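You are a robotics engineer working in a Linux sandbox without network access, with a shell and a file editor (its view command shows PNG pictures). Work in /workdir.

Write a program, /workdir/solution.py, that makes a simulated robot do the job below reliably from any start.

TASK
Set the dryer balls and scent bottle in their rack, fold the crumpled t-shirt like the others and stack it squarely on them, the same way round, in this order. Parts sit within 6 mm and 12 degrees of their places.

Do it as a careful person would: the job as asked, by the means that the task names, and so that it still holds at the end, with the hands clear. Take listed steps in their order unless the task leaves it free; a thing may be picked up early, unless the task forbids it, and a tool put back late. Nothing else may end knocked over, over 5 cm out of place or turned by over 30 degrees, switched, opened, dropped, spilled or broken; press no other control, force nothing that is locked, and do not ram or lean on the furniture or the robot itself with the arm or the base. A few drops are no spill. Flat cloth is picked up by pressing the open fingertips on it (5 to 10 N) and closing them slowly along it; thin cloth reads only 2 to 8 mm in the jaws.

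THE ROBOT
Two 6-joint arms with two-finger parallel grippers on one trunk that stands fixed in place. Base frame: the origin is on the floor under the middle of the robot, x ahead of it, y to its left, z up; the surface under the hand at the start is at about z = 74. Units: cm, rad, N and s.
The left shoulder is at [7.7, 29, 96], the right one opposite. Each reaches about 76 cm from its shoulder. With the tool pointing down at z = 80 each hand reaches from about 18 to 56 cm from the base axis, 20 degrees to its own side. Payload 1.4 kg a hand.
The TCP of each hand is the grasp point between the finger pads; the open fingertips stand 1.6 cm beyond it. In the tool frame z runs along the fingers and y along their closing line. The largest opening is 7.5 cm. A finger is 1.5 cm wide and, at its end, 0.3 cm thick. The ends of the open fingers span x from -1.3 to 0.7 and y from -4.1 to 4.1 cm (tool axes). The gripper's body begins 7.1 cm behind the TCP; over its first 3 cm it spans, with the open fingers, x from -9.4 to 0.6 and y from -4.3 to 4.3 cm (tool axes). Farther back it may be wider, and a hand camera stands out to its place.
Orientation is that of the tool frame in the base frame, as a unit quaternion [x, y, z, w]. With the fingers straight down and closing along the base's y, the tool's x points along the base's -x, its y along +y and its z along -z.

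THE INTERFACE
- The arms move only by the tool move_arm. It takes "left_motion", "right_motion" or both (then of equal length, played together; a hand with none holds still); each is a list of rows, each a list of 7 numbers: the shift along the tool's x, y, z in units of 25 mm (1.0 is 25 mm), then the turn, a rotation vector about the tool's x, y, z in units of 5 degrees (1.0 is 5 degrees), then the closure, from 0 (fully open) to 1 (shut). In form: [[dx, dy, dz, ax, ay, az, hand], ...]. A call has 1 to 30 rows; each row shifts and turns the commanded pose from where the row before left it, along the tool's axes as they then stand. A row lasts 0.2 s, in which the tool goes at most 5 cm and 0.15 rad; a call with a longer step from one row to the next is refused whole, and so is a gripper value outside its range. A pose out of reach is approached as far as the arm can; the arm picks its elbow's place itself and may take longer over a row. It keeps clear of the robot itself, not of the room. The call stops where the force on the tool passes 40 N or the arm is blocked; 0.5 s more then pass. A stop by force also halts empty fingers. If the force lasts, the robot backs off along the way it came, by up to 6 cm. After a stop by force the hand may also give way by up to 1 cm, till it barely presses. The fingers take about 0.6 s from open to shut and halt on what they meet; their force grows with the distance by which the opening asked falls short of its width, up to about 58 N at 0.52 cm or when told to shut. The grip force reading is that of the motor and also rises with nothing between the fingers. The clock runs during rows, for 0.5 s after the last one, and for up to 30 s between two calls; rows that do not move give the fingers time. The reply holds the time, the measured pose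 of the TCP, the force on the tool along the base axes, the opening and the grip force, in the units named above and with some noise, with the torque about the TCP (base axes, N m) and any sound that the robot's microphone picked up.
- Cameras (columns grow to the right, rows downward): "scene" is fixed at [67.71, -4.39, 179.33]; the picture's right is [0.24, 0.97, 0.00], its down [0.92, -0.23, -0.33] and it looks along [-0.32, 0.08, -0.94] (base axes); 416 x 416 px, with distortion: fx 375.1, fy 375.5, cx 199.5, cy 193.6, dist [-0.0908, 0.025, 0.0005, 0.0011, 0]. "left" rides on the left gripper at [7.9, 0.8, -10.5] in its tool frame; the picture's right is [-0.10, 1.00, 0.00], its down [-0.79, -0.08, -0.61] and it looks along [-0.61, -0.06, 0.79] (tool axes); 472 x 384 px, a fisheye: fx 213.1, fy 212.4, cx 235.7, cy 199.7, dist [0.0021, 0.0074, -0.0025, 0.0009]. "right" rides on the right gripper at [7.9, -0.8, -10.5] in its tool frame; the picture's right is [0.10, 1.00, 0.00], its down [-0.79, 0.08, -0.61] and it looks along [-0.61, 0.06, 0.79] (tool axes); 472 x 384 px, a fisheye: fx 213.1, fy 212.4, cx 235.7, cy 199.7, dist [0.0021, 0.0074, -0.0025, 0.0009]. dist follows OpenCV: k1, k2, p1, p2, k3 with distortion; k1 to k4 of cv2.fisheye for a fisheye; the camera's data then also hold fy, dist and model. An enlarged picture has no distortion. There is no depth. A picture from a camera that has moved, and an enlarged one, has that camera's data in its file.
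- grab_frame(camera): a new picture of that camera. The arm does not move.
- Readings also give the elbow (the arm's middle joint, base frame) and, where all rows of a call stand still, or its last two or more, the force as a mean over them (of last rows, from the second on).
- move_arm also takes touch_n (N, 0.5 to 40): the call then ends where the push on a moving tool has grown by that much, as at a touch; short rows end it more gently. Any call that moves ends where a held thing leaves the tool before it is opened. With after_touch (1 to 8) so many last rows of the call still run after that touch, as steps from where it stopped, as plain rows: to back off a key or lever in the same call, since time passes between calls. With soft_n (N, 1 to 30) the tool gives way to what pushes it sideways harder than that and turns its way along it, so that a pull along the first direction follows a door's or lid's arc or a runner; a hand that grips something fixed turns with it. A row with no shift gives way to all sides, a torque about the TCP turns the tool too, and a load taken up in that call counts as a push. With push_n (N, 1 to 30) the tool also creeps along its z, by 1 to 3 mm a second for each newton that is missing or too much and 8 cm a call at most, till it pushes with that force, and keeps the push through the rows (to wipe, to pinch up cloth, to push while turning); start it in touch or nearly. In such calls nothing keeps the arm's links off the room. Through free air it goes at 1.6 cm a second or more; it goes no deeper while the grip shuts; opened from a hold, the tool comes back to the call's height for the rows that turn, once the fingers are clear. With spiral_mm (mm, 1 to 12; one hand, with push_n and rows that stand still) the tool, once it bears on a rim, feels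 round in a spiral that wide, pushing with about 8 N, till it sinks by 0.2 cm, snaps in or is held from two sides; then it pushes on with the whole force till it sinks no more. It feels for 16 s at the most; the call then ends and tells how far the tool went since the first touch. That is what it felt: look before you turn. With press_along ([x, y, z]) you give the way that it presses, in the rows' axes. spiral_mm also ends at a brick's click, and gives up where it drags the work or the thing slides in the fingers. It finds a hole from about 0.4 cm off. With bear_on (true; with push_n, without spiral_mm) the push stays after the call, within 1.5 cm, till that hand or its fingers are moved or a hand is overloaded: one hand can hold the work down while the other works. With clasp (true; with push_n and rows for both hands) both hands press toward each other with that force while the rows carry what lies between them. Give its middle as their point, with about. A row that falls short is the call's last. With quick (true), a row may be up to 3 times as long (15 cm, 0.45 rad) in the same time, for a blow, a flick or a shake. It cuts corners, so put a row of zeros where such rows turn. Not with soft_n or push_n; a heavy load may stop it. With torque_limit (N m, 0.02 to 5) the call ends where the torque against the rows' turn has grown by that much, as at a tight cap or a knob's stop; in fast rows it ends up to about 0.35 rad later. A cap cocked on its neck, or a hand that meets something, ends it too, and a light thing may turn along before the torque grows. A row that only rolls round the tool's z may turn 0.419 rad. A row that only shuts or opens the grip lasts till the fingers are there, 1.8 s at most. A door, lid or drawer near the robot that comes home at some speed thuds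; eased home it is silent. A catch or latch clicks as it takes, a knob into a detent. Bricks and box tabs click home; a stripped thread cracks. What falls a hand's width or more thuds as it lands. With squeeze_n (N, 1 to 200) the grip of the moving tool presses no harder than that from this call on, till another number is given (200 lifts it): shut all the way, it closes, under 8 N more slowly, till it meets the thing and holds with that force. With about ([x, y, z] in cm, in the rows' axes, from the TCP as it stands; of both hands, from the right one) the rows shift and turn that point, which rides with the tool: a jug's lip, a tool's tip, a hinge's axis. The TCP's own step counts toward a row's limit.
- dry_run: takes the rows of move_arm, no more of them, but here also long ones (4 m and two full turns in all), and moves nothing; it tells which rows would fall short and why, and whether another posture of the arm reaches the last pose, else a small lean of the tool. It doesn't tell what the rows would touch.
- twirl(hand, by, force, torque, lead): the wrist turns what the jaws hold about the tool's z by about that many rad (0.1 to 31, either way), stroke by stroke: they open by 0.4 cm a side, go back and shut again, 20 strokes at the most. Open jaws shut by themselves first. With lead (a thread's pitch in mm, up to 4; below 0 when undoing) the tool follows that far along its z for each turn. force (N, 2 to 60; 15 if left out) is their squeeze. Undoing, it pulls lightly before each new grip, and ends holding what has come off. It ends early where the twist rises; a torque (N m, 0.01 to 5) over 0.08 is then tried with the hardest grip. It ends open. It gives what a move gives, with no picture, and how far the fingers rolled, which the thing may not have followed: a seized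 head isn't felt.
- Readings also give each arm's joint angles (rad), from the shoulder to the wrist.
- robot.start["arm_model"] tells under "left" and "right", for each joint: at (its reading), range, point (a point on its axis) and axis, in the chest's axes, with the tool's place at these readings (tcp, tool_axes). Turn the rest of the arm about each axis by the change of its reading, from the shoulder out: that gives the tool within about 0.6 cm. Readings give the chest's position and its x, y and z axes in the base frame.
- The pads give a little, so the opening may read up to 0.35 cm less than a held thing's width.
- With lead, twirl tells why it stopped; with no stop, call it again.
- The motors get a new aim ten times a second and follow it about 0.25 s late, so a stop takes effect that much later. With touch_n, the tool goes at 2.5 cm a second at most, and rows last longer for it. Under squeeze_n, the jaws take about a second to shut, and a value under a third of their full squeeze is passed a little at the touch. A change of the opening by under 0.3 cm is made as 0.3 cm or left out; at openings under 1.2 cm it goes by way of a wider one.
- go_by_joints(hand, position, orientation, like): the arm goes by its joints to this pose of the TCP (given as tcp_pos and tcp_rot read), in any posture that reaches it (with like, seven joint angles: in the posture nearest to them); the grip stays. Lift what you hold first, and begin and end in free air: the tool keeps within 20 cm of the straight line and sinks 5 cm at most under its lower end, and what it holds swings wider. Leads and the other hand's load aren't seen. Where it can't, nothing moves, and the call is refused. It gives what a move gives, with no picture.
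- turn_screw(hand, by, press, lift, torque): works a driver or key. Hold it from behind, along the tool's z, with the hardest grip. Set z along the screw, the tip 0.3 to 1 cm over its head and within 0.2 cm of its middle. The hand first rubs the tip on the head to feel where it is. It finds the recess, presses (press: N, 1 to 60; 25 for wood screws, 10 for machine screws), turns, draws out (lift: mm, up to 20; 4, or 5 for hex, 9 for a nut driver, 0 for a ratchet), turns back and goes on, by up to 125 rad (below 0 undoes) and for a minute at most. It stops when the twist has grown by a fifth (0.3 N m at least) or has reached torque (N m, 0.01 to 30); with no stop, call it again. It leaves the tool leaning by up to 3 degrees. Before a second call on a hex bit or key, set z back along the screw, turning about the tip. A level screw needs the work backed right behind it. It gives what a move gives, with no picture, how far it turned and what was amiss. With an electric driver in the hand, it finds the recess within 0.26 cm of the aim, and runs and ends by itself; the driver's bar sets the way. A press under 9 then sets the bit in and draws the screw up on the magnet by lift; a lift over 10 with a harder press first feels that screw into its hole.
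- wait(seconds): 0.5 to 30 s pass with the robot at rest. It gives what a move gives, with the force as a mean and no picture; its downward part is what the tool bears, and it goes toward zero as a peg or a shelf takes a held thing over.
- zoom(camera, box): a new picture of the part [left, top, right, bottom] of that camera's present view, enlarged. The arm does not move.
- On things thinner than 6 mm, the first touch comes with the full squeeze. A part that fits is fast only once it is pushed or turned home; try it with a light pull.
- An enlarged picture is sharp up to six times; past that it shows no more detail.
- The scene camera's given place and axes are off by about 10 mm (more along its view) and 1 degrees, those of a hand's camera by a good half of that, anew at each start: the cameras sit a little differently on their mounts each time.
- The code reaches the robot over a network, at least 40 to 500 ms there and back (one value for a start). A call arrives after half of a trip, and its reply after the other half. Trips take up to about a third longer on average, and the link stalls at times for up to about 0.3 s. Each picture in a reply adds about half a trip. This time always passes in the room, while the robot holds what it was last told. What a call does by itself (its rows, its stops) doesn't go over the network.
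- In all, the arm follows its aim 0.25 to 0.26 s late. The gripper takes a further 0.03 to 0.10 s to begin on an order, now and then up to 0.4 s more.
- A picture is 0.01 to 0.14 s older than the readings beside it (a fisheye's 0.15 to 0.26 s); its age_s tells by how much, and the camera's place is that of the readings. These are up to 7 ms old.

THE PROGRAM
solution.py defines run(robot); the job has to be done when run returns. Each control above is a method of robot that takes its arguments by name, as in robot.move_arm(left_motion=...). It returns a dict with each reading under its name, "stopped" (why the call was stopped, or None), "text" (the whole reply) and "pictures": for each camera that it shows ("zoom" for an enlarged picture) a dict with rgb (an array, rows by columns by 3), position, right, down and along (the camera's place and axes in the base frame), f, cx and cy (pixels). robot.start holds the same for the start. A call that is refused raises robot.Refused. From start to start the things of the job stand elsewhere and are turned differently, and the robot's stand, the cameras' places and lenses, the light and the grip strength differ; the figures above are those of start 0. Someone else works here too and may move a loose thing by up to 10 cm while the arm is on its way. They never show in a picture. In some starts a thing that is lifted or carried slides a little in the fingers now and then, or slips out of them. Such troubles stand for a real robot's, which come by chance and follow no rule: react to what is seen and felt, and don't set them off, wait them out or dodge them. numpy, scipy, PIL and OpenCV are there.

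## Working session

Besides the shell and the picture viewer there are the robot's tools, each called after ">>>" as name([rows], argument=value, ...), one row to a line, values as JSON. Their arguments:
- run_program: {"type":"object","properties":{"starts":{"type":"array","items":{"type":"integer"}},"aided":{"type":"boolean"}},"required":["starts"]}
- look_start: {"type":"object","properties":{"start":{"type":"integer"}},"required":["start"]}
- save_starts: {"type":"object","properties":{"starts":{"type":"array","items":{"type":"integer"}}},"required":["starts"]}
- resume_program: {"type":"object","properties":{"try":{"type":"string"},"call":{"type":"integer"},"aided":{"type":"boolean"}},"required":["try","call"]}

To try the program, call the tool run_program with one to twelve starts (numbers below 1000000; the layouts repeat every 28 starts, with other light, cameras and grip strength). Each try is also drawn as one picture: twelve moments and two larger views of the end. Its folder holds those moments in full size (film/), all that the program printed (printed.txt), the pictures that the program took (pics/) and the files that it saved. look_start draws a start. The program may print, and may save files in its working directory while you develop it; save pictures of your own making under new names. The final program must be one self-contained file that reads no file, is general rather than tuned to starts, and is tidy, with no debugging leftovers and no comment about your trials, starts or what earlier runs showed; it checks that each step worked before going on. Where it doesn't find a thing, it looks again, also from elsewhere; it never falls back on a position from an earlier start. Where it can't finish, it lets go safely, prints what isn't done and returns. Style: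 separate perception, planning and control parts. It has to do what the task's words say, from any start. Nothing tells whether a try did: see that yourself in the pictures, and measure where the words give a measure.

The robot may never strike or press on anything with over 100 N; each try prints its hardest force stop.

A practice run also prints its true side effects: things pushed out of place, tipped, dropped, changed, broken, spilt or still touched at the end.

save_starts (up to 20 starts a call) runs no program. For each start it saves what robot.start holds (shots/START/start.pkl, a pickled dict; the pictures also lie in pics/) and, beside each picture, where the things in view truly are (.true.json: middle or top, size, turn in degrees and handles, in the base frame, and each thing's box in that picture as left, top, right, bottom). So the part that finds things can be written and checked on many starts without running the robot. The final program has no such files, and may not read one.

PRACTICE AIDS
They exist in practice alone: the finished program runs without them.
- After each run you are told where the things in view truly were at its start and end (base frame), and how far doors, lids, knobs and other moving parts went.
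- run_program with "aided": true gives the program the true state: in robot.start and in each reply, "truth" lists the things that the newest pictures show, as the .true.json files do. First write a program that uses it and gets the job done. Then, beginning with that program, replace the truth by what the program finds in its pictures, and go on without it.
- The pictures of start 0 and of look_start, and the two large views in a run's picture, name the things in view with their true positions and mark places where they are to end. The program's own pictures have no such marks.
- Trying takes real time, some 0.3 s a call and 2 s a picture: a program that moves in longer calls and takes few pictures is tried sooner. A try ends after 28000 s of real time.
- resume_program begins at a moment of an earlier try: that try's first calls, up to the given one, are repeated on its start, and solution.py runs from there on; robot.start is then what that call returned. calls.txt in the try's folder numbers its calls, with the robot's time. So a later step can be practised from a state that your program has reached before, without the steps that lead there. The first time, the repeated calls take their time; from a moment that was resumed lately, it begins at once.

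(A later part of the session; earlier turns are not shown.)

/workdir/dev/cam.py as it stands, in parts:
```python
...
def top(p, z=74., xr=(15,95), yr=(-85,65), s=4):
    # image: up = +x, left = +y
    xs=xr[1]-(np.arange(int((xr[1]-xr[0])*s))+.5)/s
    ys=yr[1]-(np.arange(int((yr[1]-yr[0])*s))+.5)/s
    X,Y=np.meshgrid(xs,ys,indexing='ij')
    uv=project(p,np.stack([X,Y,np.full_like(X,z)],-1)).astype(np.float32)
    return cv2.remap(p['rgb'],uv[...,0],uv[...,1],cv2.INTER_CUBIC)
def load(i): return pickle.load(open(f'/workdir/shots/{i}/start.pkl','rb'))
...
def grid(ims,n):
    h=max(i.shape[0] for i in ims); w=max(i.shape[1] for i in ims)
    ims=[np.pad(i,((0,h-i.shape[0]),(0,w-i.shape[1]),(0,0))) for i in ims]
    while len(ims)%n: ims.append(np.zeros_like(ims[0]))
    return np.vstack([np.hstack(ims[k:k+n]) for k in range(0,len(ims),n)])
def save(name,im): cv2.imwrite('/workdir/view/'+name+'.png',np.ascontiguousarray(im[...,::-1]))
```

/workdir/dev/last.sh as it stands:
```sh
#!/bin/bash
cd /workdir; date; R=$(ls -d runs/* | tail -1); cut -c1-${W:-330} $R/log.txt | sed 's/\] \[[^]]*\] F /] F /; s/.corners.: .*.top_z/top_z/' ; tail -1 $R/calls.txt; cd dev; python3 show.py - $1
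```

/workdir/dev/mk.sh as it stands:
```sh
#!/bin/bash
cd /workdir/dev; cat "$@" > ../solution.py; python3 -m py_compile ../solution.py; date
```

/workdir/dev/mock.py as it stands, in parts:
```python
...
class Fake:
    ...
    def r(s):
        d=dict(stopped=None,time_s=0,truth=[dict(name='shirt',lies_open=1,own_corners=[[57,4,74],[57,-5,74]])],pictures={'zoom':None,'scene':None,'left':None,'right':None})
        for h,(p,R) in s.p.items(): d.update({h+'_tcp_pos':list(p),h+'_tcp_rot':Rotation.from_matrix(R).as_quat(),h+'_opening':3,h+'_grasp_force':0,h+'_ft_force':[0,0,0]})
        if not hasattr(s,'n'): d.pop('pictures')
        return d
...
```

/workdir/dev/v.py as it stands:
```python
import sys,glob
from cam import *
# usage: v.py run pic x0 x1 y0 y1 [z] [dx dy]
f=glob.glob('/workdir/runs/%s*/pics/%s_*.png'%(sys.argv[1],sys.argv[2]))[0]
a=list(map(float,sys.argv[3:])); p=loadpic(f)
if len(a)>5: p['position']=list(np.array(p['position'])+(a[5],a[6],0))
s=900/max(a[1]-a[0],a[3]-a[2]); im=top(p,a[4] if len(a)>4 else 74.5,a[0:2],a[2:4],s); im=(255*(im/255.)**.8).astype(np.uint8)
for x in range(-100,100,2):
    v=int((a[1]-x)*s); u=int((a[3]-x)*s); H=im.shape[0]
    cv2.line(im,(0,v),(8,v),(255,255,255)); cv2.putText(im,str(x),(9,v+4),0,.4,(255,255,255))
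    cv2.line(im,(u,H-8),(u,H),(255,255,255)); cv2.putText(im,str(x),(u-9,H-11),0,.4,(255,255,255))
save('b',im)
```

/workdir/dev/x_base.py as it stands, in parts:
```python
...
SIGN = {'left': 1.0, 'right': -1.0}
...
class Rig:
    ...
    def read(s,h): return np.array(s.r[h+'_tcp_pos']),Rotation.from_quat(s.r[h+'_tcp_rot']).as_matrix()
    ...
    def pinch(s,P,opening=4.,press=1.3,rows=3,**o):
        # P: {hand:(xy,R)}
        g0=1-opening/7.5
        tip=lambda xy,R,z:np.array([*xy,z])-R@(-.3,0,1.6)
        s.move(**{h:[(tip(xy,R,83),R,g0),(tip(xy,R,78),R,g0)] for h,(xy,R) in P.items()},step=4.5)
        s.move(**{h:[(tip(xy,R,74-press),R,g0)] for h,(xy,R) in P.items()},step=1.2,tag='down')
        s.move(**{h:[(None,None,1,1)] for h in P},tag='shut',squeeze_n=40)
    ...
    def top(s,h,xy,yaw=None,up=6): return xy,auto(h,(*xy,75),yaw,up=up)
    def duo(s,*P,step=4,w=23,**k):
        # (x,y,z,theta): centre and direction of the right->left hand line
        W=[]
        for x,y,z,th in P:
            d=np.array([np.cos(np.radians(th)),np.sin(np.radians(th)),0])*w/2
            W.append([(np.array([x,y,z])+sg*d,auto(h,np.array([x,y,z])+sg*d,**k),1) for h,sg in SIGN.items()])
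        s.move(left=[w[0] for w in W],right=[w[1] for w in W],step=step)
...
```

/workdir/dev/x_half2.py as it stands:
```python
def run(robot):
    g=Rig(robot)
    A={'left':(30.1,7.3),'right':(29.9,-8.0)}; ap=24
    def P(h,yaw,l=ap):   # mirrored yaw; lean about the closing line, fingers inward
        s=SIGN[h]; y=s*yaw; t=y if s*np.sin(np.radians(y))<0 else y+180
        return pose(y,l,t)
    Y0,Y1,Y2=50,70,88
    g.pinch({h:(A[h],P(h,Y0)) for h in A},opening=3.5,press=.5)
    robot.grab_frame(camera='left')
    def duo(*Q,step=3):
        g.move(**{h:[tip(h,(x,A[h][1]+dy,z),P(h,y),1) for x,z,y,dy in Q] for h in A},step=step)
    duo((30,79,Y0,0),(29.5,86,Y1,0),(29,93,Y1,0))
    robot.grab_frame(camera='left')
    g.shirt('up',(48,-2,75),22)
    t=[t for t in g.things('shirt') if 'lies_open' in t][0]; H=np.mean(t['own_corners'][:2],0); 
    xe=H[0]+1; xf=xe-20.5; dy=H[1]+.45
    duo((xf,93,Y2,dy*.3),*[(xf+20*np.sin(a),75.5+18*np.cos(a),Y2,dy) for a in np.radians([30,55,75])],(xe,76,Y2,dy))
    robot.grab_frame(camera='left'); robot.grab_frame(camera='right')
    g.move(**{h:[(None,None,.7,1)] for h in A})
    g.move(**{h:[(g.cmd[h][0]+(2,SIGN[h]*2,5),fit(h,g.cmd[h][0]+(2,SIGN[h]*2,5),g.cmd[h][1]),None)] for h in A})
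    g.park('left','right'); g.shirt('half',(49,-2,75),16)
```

View /workdir/view/a.png

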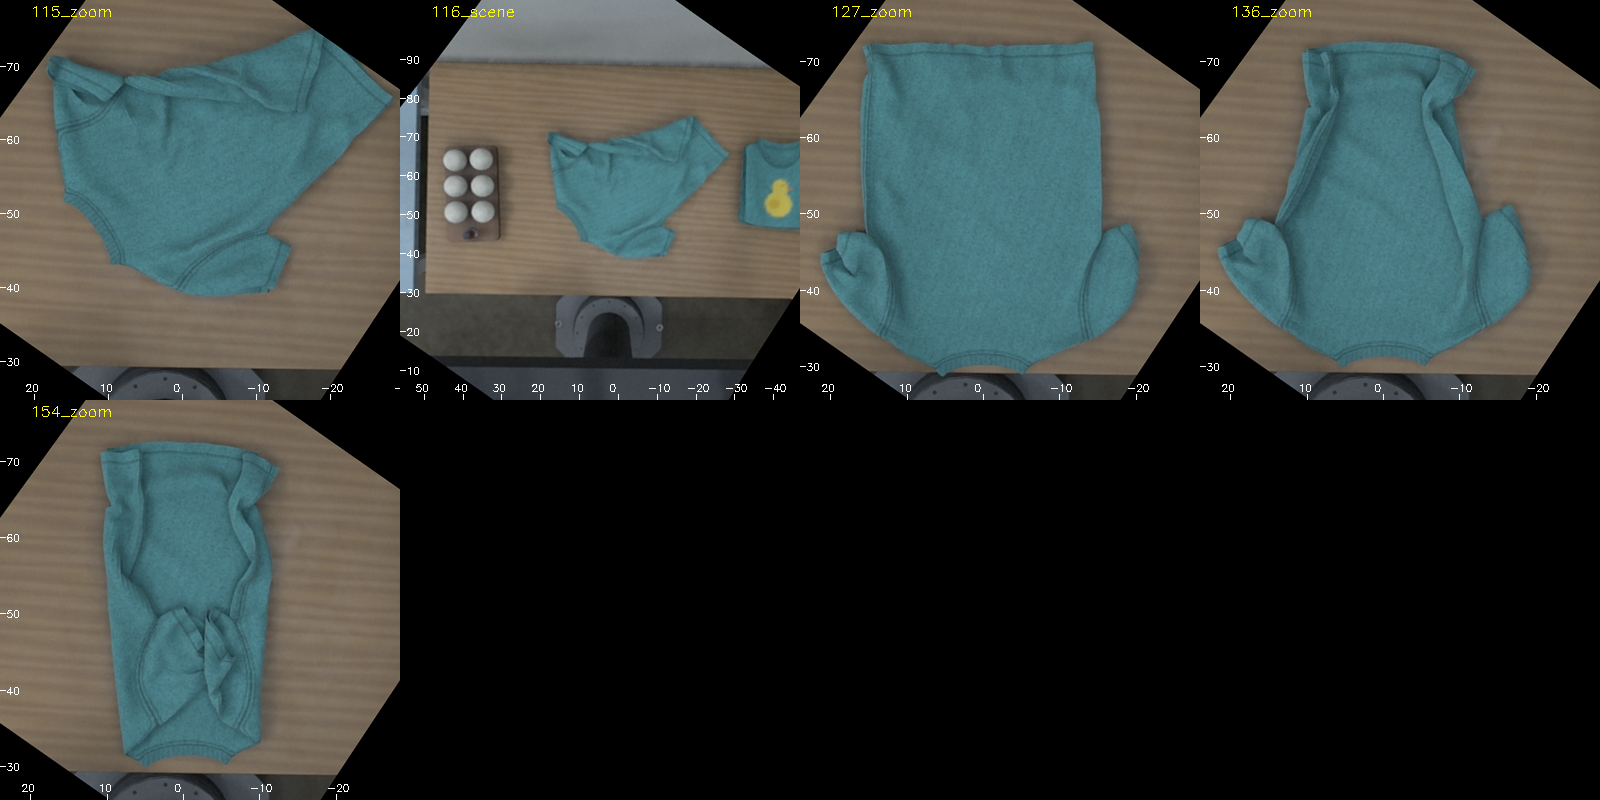

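```bash
cd /workdir/dev; python3 v.py 031 154 26 52 -16 10 74.5 .7 -2
```

```text
(no output)
```

View /workdir/view/b.png

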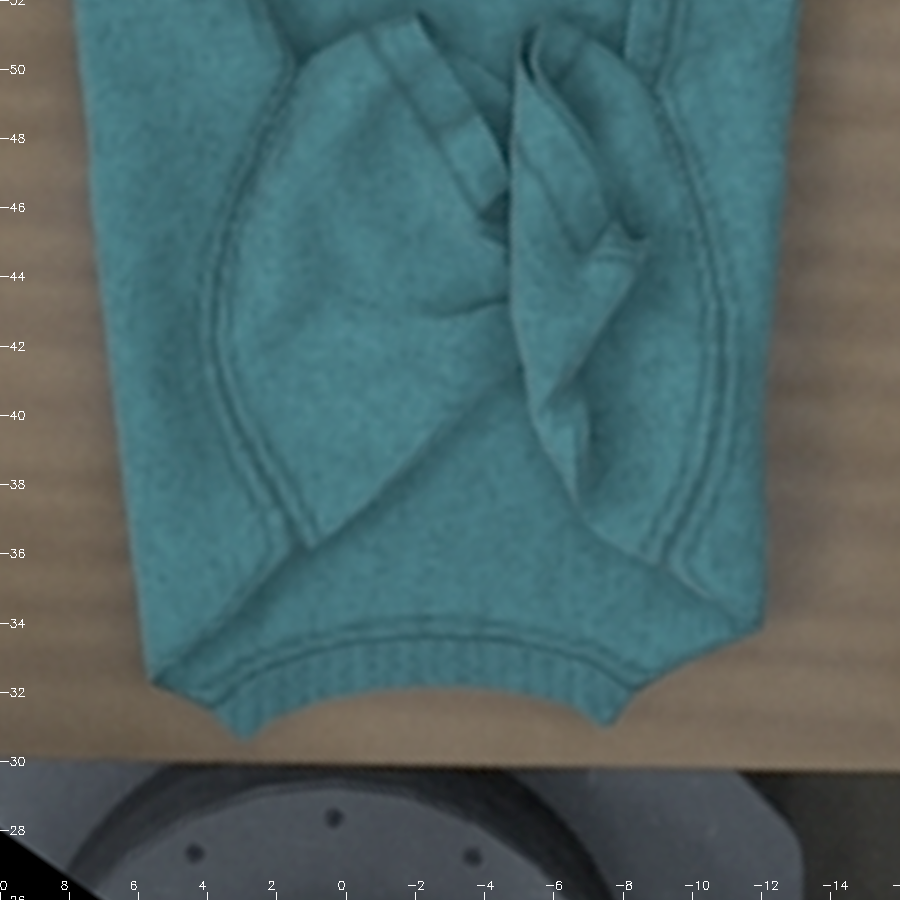

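```bash
cd /workdir/dev; cp x1.py x_strip.py; sed -e "s/A={'left':(30.1,7.3),'right':(29.9,-8.0)}/A={'left':(32.4,4.5),'right':(33.5,-10.2)}/; s/Y0,Y1,Y2=50,70,88/Y0,Y1,Y2=70,75,88/; s/press=.5/press=1.0/; s/duo((30,79,Y0,0),(29.5,86,Y1,0),(29,93,Y1,0))/duo((32.5,79,Y0,0),(31,86,Y1,0),(30,93,Y1,0))/; s/dy=H\[1\]+.45/dy=0/" x_half2.py > x1.py; ./mk.sh x_base.py x1.py; python3 mock.py
```

```text
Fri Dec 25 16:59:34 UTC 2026
mock ok
```

>>> resume_program(try="031_start14", call=121, aided=true)

```text
start 14: the program ran to its end; ended at 288 s after 15 calls; force stops 0; side effects: none; picture: runs/032_start14/film.png
truly, at the start (base frame, cm): wooden ball rack middle [55.9, 34.9, 74.9], turned 93.0 degrees; wool dryer ball middle [47.6, 3.8, 76.6], turned -4.0 degrees; wool dryer ball middle [67.3, 3.4, 76.6], turned -174.0 degrees; wool dryer ball middle [53.1, 21.6, 76.6], turned 3.0 degrees; wool dryer ball middle [41.5, 19.9, 76.6], turned 33.0 degrees; wool dryer ball middle [43.2, -5.8, 76.6], turned 35.0 degrees; wool dryer ball middle [35.1, -21.6, 76.6], turned -111.0 degrees; scent bottle middle [42.5, -15.3, 77.2], turned 22.0 degrees; teal t-shirt middle [57.2, -14.0, 76.2], its own corners (two of the hem, then the upper outer ends) [[52.1, -16.4, 74.3], [57.6, -13.4, 74.2], [60.4, -20.2, 74.1], [52.8, -2.5, 74.1]], the middle of its top edge [61.7, -10.5, 74.2], 22% lying open
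truly, at the end (base frame, cm): wooden ball rack middle [55.9, 34.9, 74.9], turned 93.0 degrees; wool dryer ball middle [57.7, 38.3, 77.5], turned 80.0 degrees; wool dryer ball middle [51.5, 31.4, 77.5], turned -178.0 degrees; wool dryer ball middle [64.5, 32.0, 77.6], turned -44.0 degrees; wool dryer ball middle [64.1, 38.6, 77.5], turned 93.0 degrees; wool dryer ball middle [57.9, 31.6, 77.5], turned 28.0 degrees; wool dryer ball middle [51.2, 38.1, 77.5], turned 0.0 degrees; scent bottle middle [45.8, 34.3, 77.7], turned 94.0 degrees; teal t-shirt middle [50.0, -8.6, 75.6], its own corners (two of the hem, then the upper outer ends) [[60.3, -0.7, 74.7], [60.6, -16.9, 75.7], [55.3, -6.8, 75.4], [48.9, -9.5, 74.5]], the middle of its top edge [52.8, -14.1, 77.8], 29% lying open; folded teal t-shirt middle [59.9, -42.9, 77.1], turned -93.0 degrees; folded teal t-shirt middle [59.8, -42.9, 75.0], turned -96.0 degrees; wooden tray middle [50.0, 73.0, 75.1], turned -90.0 degrees
```

```bash
/workdir/dev/last.sh
```

```text
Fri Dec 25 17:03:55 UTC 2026
 t 266.6 left at [33.15  5.04 80.02] err [0.62 0.19 0.44] F [0.6, 0.6, 2.0] open 3.52 0.0 
 t 266.6 right at [ 33.71 -10.24  80.44] err [0.08 0.31 0.86] F [0.7, -0.9, 2.0] open 3.58 0.1 
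down t 268.3 left at [33.15  4.16 76.39] err [ 0.62 -0.69  1.81] F [-2.3, 2.9, 10.2] open 3.5 0.0 
down t 268.3 right at [ 33.75 -10.12  76.1 ] err [0.12 0.43 1.52] F [0.6, -0.3, 4.2] open 3.58 0.2 
shut t 274.1 left at [33.9   3.77 76.41] err [ 1.37 -1.08  1.83] F [-2.0, 0.5, 6.9] open 0.0 0.4 
shut t 274.1 right at [33.97 -9.9  76.06] err [0.34 0.65 1.48] F [0.3, 0.6, 2.5] open 0.16 36.1 
 t 276.9 left at [30.15  5.14 93.71] err [ 0.05  0.28 -0.87] F [-0.2, 0.8, -2.6] open 0.0 0.1 
 t 276.9 right at [ 29.91 -10.64  94.67] err [-0.19 -0.08  0.09] F [0.0, -0.9, -2.7] open 0.16 36.0 
SHIRT up wall 205 {'centre': [41.3, -8.5, 78.5], top_z': 93.5, 'own_corners': [[60.3, -0.9, 75.0], [60.1, -17.6, 75.7], [33.5, -6.0, 81.1], [35.8, -11.6, 82.0]], 'lies_open': 0.42, 'neck': [25.1, -12.1, 85.0]}
 t 281.5 left at [61.42  4.71 78.45] err [ 0.5  -0.3   0.93] F [-0.3, -0.3, 1.9] open 0.0 0.0 
 t 281.5 right at [ 60.43 -10.    79.14] err [-0.58  0.65  1.59] F [-0.8, 0.8, -0.4] open 0.16 35.7 
 t 283.2 left at [60.8   4.86 77.15] err [-0.12 -0.15 -0.37] F [3.0, -1.7, 0.0] open 2.2 0.1 
 t 283.2 right at [ 60.44 -10.05  79.  ] err [-0.57  0.6   1.45] F [-7.9, -0.7, 0.4] open 2.26 0.1 
 t 284.4 left at [63.52  6.78 83.34] err [ 0.6  -0.23  0.82] F [-10.5, 2.2, 2.0] open 2.2 0.1 
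 t 284.4 right at [ 62.5  -12.12  82.39] err [-0.51  0.53 -0.16] F [13.1, 1.4, -0.9] open 2.26 0.0 
 t 288.1 left at [22.71 45.14 94.89] err [ 0.71  0.14 -0.11] F [2.1, 0.5, 1.3] open 2.2 0.1 
 t 288.1 right at [ 22.31 -44.96  95.82] err [0.31 0.04 0.82] F [3.8, -1.4, 3.3] open 2.26 0.1 
SHIRT half wall 237 {'centre': [50.0, -8.6, 75.6], top_z': 79.9, 'own_corners': [[60.3, -0.7, 74.7], [60.6, -16.9, 75.7], [55.3, -6.8, 75.4], [48.9, -9.5, 74.5]], 'lies_open': 0.29, 'neck': [52.8, -14.1, 77.8]}
136 288.3 s zoom
/workdir/runs/032_start14 8
```

View /workdir/view/a.png

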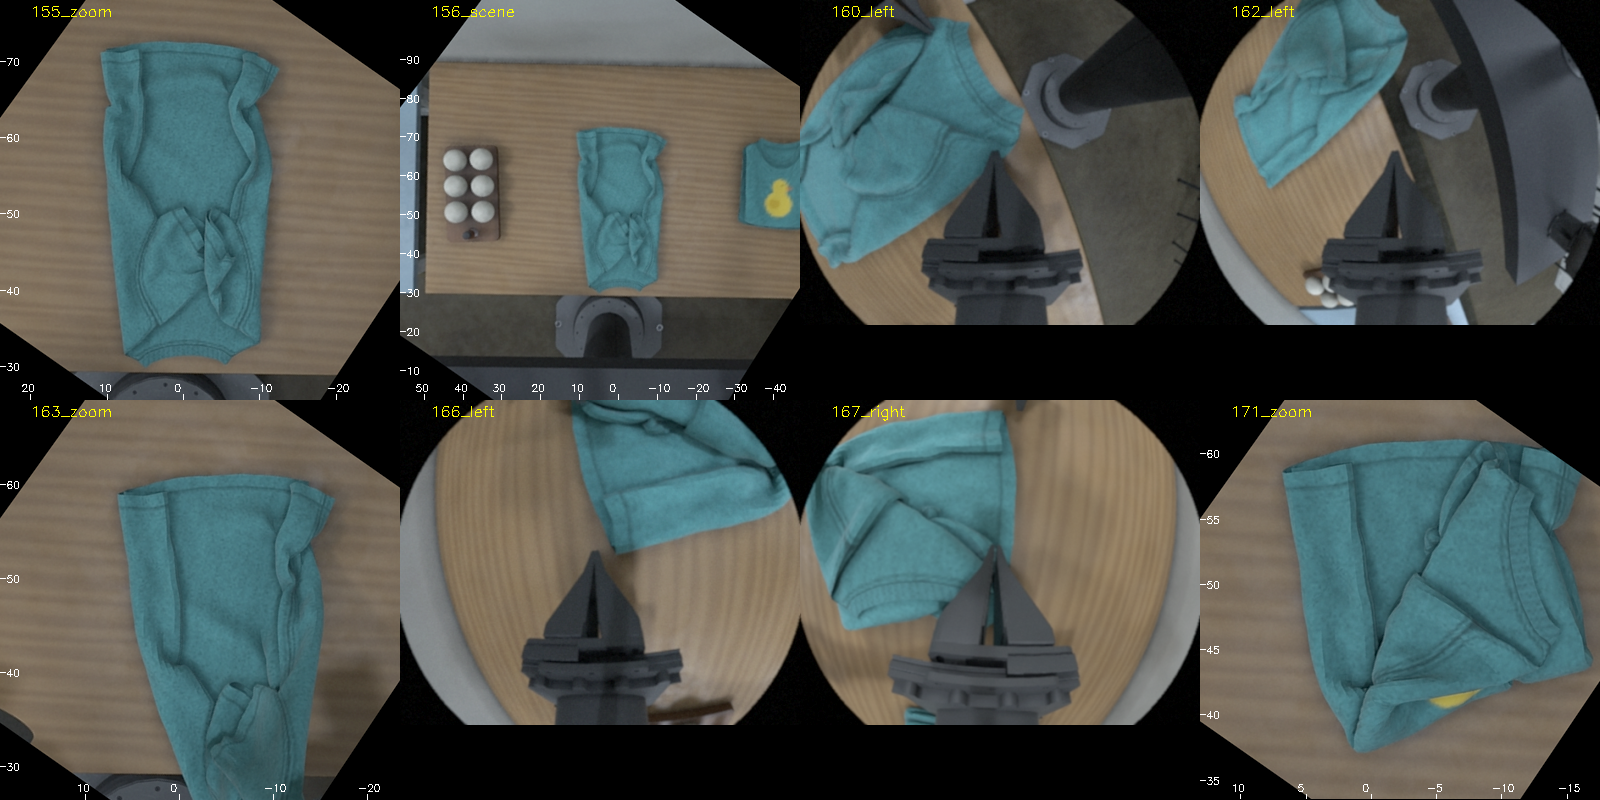

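```bash
cd /workdir/dev; python3 - <<'EOF'
s=open('x_base.py').read()
s=s.replace("tip=lambda xy,R,z:np.array([*xy,z])-R@(-.3,0,1.6)","tip=lambda xy,R,z:np.array([*xy,z])-R@(-.3-np.clip(R[2,0]*5,-1,1),0,1.6)")
open('x_base.py','w').write(s)
s=open('x1.py').read()
s=s.replace("A={'left':(32.4,4.5),'right':(33.5,-10.2)}","A={'left':(32.3,4.2),'right':(33.6,-10.4)}").replace("    def duo(","    if min(g.r[h+'_opening'] for h in A)<.08: return\n    for h in A: A[h]=(A[h][0],A[h][1]-SIGN[h]*.9)\n    def duo(")
open('x1.py','w').write(s)
EOF
./mk.sh x_base.py x1.py; python3 mock.py
```

```text
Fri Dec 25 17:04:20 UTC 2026Traceback (most recent call last):
  File "/workdir/dev/mock.py", line 24, in <module>
    S.run(Fake()); print('mock ok')
    ~~~~~^^^^^^^^
  File "/workdir/solution.py", line 169, in run
    duo((xf,93,Y2,dy*.3),*[(xf+20*np.sin(a),75.5+18*np.cos(a),Y2,dy) for a in np.radians([30,55,75])],(xe,76,Y2,dy))
    ~~~^^^^^^^^^^^^^^^^^^^^^^^^^^^^^^^^^^^^^^^^^^^^^^^^^^^^^^^^^^^^^^^^^^^^^^^^^^^^^^^^^^^^^^^^^^^^^^^^^^^^^^^^^^^^^
  File "/workdir/solution.py", line 163, in duo
    g.move(**{h:[tip(h,(x,A[h][1]+dy,z),P(h,y),1) for x,z,y,dy in Q] for h in A},step=step)
                 ~~~^^^^^^^^^^^^^^^^^^^^^^^^^^^^^
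  File "/workdir/solution.py", line 131, in tip
    S=fit(h,p,R,up,(-.3,0,1.6)); return (np.array(p,float)-S@(-.3,0,1.6),S,grip)
  File "/workdir/solution.py", line 129, in fit
    raise ValueError(('unreachable',h,p))
ValueError: ('unreachable', 'left', (np.float64(37.5), 3.3000000000000003, 93))
```

>>> resume_program(try="031_start14", call=121, aided=true)

```text
start 14: the program crashed; ended at 274 s after 8 calls; force stops 0; side effects: db tee is still touched; picture: runs/033_start14/film.png
truly, at the start (base frame, cm): wooden ball rack middle [55.9, 34.9, 74.9], turned 93.0 degrees; wool dryer ball middle [47.6, 3.8, 76.6], turned -4.0 degrees; wool dryer ball middle [67.3, 3.4, 76.6], turned -174.0 degrees; wool dryer ball middle [53.1, 21.6, 76.6], turned 3.0 degrees; wool dryer ball middle [41.5, 19.9, 76.6], turned 33.0 degrees; wool dryer ball middle [43.2, -5.8, 76.6], turned 35.0 degrees; wool dryer ball middle [35.1, -21.6, 76.6], turned -111.0 degrees; scent bottle middle [42.5, -15.3, 77.2], turned 22.0 degrees; teal t-shirt middle [57.2, -14.0, 76.2], its own corners (two of the hem, then the upper outer ends) [[52.1, -16.4, 74.3], [57.6, -13.4, 74.2], [60.4, -20.2, 74.1], [52.8, -2.5, 74.1]], the middle of its top edge [61.7, -10.5, 74.2], 22% lying open
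truly, at the end (base frame, cm): wooden ball rack middle [55.9, 34.9, 74.9], turned 93.0 degrees; wool dryer ball middle [57.7, 38.3, 77.5], turned 80.0 degrees; wool dryer ball middle [51.5, 31.4, 77.5], turned -178.0 degrees; wool dryer ball middle [64.5, 32.0, 77.6], turned -44.0 degrees; wool dryer ball middle [64.1, 38.6, 77.5], turned 93.0 degrees; wool dryer ball middle [57.9, 31.6, 77.5], turned 28.0 degrees; wool dryer ball middle [51.2, 38.1, 77.5], turned 0.0 degrees; scent bottle middle [45.8, 34.3, 77.7], turned 94.0 degrees; teal t-shirt middle [41.0, -4.4, 79.6], its own corners (two of the hem, then the upper outer ends) [[60.0, 0.4, 74.9], [56.8, -16.2, 75.5], [37.8, -8.9, 82.7], [34.8, -7.6, 82.3]], the middle of its top edge [29.2, -2.8, 92.8], 44% lying open
Traceback (most recent call last):
  File "solution.py", line 169, in run
    duo((xf,93,Y2,dy*.3),*[(xf+20*np.sin(a),75.5+18*np.cos(a),Y2,dy) for a in np.radians([30,55,75])],(xe,76,Y2,dy))
    ~~~^^^^^^^^^^^^^^^^^^^^^^^^^^^^^^^^^^^^^^^^^^^^^^^^^^^^^^^^^^^^^^^^^^^^^^^^^^^^^^^^^^^^^^^^^^^^^^^^^^^^^^^^^^^^^
  File "solution.py", line 163, in duo
    g.move(**{h:[tip(h,(x,A[h][1]+dy,z),P(h,y),1) for x,z,y,dy in Q] for h in A},step=step)
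                 ~~~^^^^^^^^^^^^^^^^^^^^^^^^^^^^^
  File "solution.py", line 131, in tip
    S=fit(h,p,R,up,(-.3,0,1.6)); return (np.array(p,float)-S@(-.3,0,1.6),S,grip)
  File "solution.py", line 129, in fit
    raise ValueError(('unreachable',h,p))
ValueError: ('unreachable', 'left', (np.float64(38.9), 3.3000000000000003, 93))
```

```bash
/workdir/dev/last.sh
```

```text
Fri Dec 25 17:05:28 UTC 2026
 t 266.6 left at [32.83  3.83 80.51] err [0.71 0.13 0.52] F [2.1, 0.0, 1.0] open 3.52 0.0 
 t 266.6 right at [33.52 -9.65 80.88] err [0.1  0.25 0.89] F [0.0, -1.4, 1.9] open 3.58 0.1 
down t 268.3 left at [32.73  3.15 76.59] err [ 0.61 -0.55  1.6 ] F [-2.3, 2.7, 9.2] open 3.52 0.0 
down t 268.3 right at [33.45 -9.66 76.09] err [0.03 0.24 1.1 ] F [1.3, -0.1, 2.6] open 3.58 0.2 
shut t 270.9 left at [33.13  2.73 76.58] err [ 1.01 -0.97  1.59] F [-2.9, 1.1, 6.1] open 0.18 37.1 
shut t 270.9 right at [33.47 -9.52 76.13] err [0.05 0.38 1.14] F [0.0, 0.3, 1.7] open 0.2 36.9 
 t 273.6 left at [30.22  3.67 93.88] err [ 0.12  0.01 -0.7 ] F [-1.2, 0.3, -2.2] open 0.18 37.0 
 t 273.6 right at [29.93 -9.81 94.7 ] err [-0.17  0.05  0.12] F [0.3, -0.3, -3.1] open 0.19 36.5 
SHIRT up wall 30 {'centre': [41.0, -4.4, 79.6], top_z': 93.7, 'own_corners': [[60.0, 0.4, 74.9], [56.8, -16.2, 75.5], [37.8, -8.9, 82.7], [34.8, -7.6, 82.3]], 'lies_open': 0.44, 'neck': [29.2, -2.8, 92.8]}
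129 274.1 s zoom
/workdir/runs/033_start14 5
```

View /workdir/view/a.png

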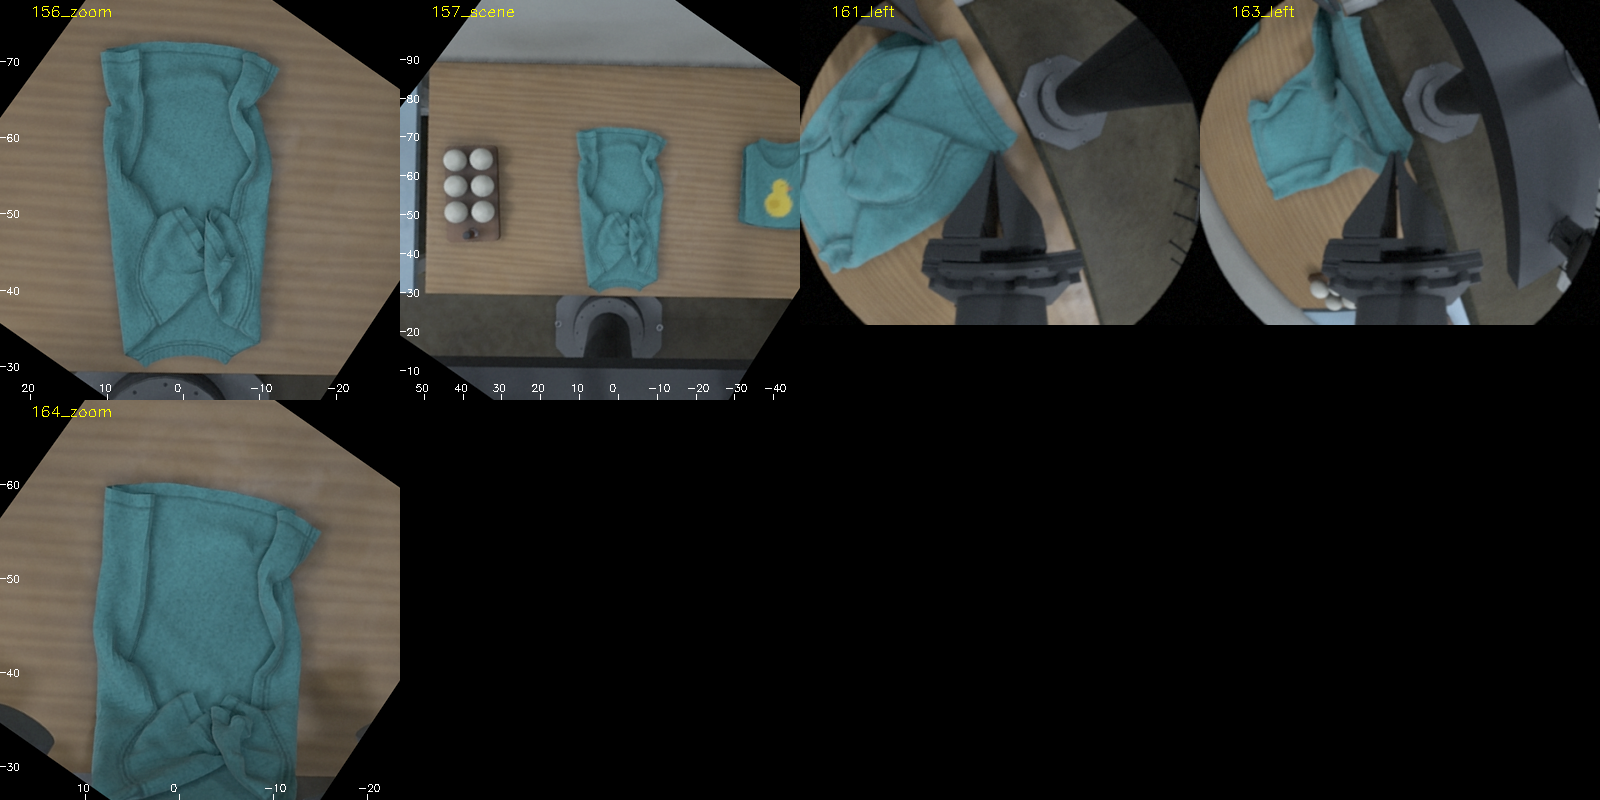

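```bash
cd /workdir/dev; sed -i 's/duo((xf,93,Y2,dy\*.3),\*\[(xf+20\*np.sin(a),75.5+18\*np.cos(a),Y2,dy)/duo((xf,93,Y1,dy*.3),*[(xf+20*np.sin(a),75.5+18*np.cos(a),Y1+10*np.sin(a),dy)/' x1.py; ./mk.sh x_base.py x1.py; python3 mock.py
```

```text
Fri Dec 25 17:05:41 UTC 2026
mock ok
```

>>> resume_program(try="031_start14", call=121, aided=true)

```text
start 14: the program ran to its end; ended at 290 s after 15 calls; force stops 0; side effects: none; picture: runs/034_start14/film.png
truly, at the start (base frame, cm): wooden ball rack middle [55.9, 34.9, 74.9], turned 93.0 degrees; wool dryer ball middle [47.6, 3.8, 76.6], turned -4.0 degrees; wool dryer ball middle [67.3, 3.4, 76.6], turned -174.0 degrees; wool dryer ball middle [53.1, 21.6, 76.6], turned 3.0 degrees; wool dryer ball middle [41.5, 19.9, 76.6], turned 33.0 degrees; wool dryer ball middle [43.2, -5.8, 76.6], turned 35.0 degrees; wool dryer ball middle [35.1, -21.6, 76.6], turned -111.0 degrees; scent bottle middle [42.5, -15.3, 77.2], turned 22.0 degrees; teal t-shirt middle [57.2, -14.0, 76.2], its own corners (two of the hem, then the upper outer ends) [[52.1, -16.4, 74.3], [57.6, -13.4, 74.2], [60.4, -20.2, 74.1], [52.8, -2.5, 74.1]], the middle of its top edge [61.7, -10.5, 74.2], 22% lying open
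truly, at the end (base frame, cm): wooden ball rack middle [55.9, 34.9, 74.9], turned 93.0 degrees; wool dryer ball middle [57.7, 38.3, 77.5], turned 80.0 degrees; wool dryer ball middle [51.5, 31.4, 77.5], turned -178.0 degrees; wool dryer ball middle [64.5, 32.0, 77.6], turned -44.0 degrees; wool dryer ball middle [64.1, 38.6, 77.5], turned 93.0 degrees; wool dryer ball middle [57.9, 31.6, 77.5], turned 28.0 degrees; wool dryer ball middle [51.2, 38.1, 77.5], turned 0.0 degrees; scent bottle middle [45.8, 34.3, 77.7], turned 94.0 degrees; teal t-shirt middle [49.9, -4.4, 75.4], its own corners (two of the hem, then the upper outer ends) [[59.9, 0.0, 74.6], [57.1, -15.9, 75.3], [49.0, -10.0, 74.5], [50.6, -1.3, 74.5]], the middle of its top edge [61.1, -2.7, 75.1], 31% lying open; folded teal t-shirt middle [59.9, -42.9, 77.1], turned -93.0 degrees; folded teal t-shirt middle [59.8, -42.9, 75.0], turned -96.0 degrees; wooden tray middle [50.0, 73.0, 75.1], turned -90.0 degrees
```

```bash
/workdir/dev/last.sh
```

```text
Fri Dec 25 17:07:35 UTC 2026
 t 266.6 left at [32.83  3.83 80.51] err [0.71 0.13 0.52] F [2.1, 0.0, 1.0] open 3.52 0.0 
 t 266.6 right at [33.52 -9.65 80.88] err [0.1  0.25 0.89] F [0.0, -1.4, 1.9] open 3.58 0.1 
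down t 268.3 left at [32.73  3.15 76.59] err [ 0.61 -0.55  1.6 ] F [-2.3, 2.7, 9.2] open 3.52 0.0 
down t 268.3 right at [33.45 -9.66 76.09] err [0.03 0.24 1.1 ] F [1.3, -0.1, 2.6] open 3.58 0.2 
shut t 270.9 left at [33.13  2.73 76.58] err [ 1.01 -0.97  1.59] F [-2.9, 1.1, 6.1] open 0.18 37.1 
shut t 270.9 right at [33.47 -9.52 76.13] err [0.05 0.38 1.14] F [0.0, 0.3, 1.7] open 0.2 36.9 
 t 273.6 left at [30.26  3.66 93.84] err [ 0.16 -0.   -0.74] F [-2.7, 0.9, -2.0] open 0.18 37.0 
 t 273.6 right at [29.9  -9.86 94.68] err [-0.2  0.   0.1] F [0.2, 0.2, -4.4] open 0.19 36.5 
SHIRT up wall 30 {'centre': [40.9, -4.4, 79.5], top_z': 93.7, 'own_corners': [[59.9, 0.4, 74.9], [56.7, -16.3, 75.4], [37.9, -9.0, 82.5], [34.7, -7.7, 82.2]], 'lies_open': 0.44, 'neck': [29.1, -2.8, 92.7]}
 t 277.9 left at [58.75  3.29 77.89] err [-0.42 -0.46  0.33] F [6.6, -0.9, 1.5] open 0.18 37.0 
 t 277.9 right at [58.51 -9.29 78.74] err [-0.7   0.63  1.17] F [-12.7, -1.5, 1.3] open 0.19 36.4 
 t 284.3 left at [59.23  3.32 77.55] err [ 0.06 -0.43 -0.01] F [6.3, -1.4, 1.6] open 2.29 0.4 
 t 284.3 right at [58.7  -9.37 78.33] err [-0.51  0.55  0.76] F [-0.3, 1.2, -0.5] open 2.29 0.0 
 t 285.5 left at [60.8   5.72 80.48] err [-0.37 -0.03 -2.08] F [10.9, -1.7, -2.4] open 2.28 0.0 
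 t 285.5 right at [ 60.67 -11.56  81.89] err [-0.54  0.36 -0.68] F [-0.8, 1.4, -1.7] open 2.29 0.1 
 t 289.2 left at [22.66 45.11 94.86] err [ 0.66  0.11 -0.14] F [0.4, 0.3, -0.7] open 2.28 0.1 
 t 289.2 right at [ 22.29 -45.07  95.83] err [ 0.29 -0.07  0.83] F [4.0, -2.0, 1.0] open 2.29 0.1 
SHIRT half wall 88 {'centre': [49.9, -4.4, 75.4], top_z': 78.9, 'own_corners': [[59.9, 0.0, 74.6], [57.1, -15.9, 75.3], [49.0, -10.0, 74.5], [50.6, -1.3, 74.5]], 'lies_open': 0.31, 'neck': [61.1, -2.7, 75.1]}
136 289.4 s zoom
/workdir/runs/034_start14 8
```

View /workdir/view/a.png

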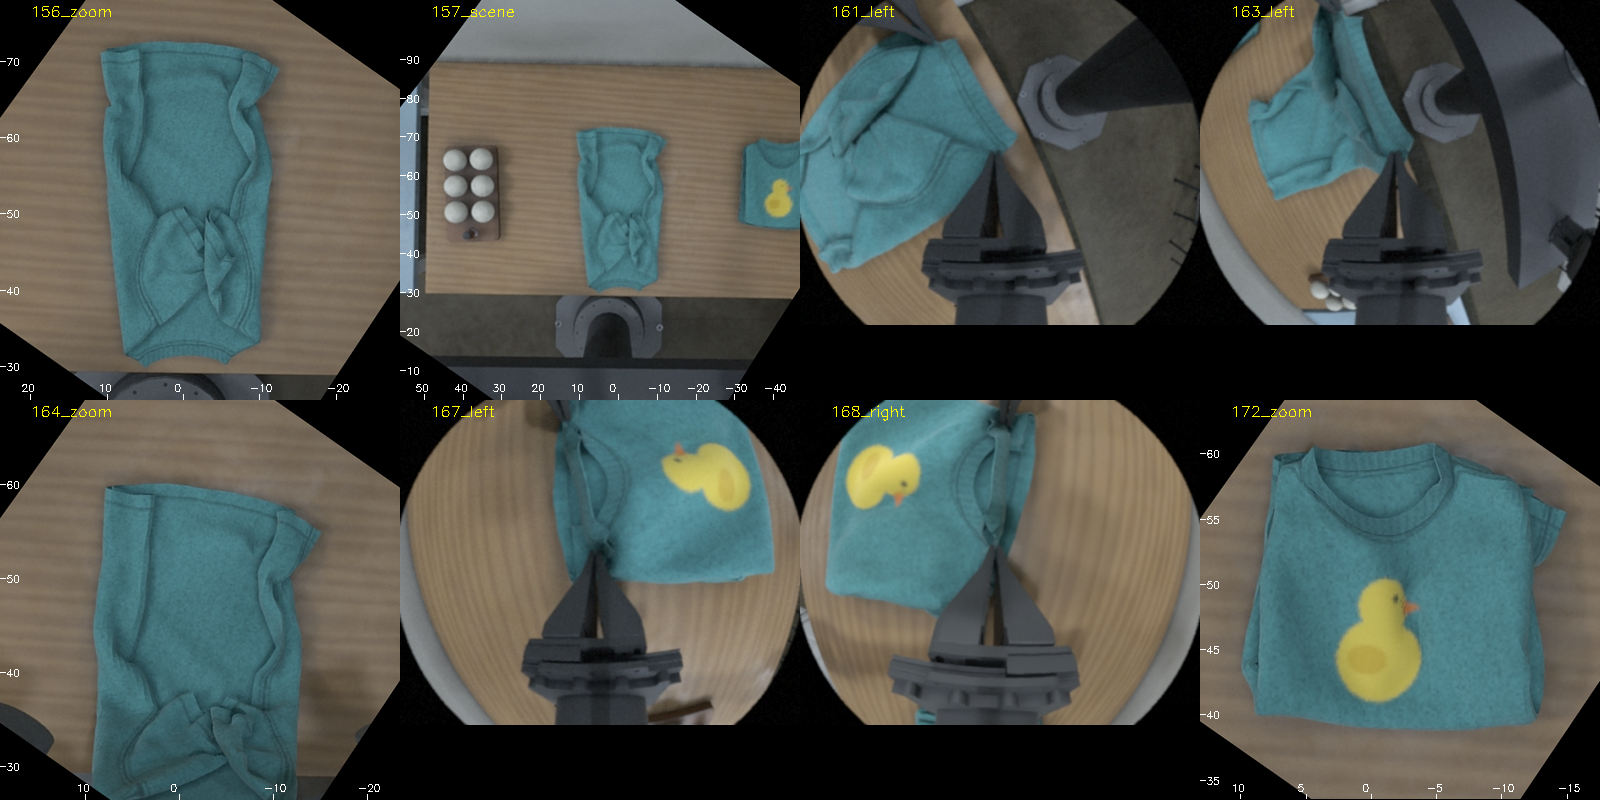

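```bash
cd /workdir/dev; cp x1.py x_half3.py; python3 lay.py; cp ../view/a.png ../view/b.png; python3 - <<'EOF'
from cam import *
ims=[]
for i in range(28):
    p=load(i)['pictures']['scene']; im=top(p,74.,(5,95),(-88,58),1.9); cv2.putText(im,str(i),(4,14),0,.5,(255,255,0)); ims.append(im)
save('a',grid(ims,6))
EOF
```

```text
(no output)
```

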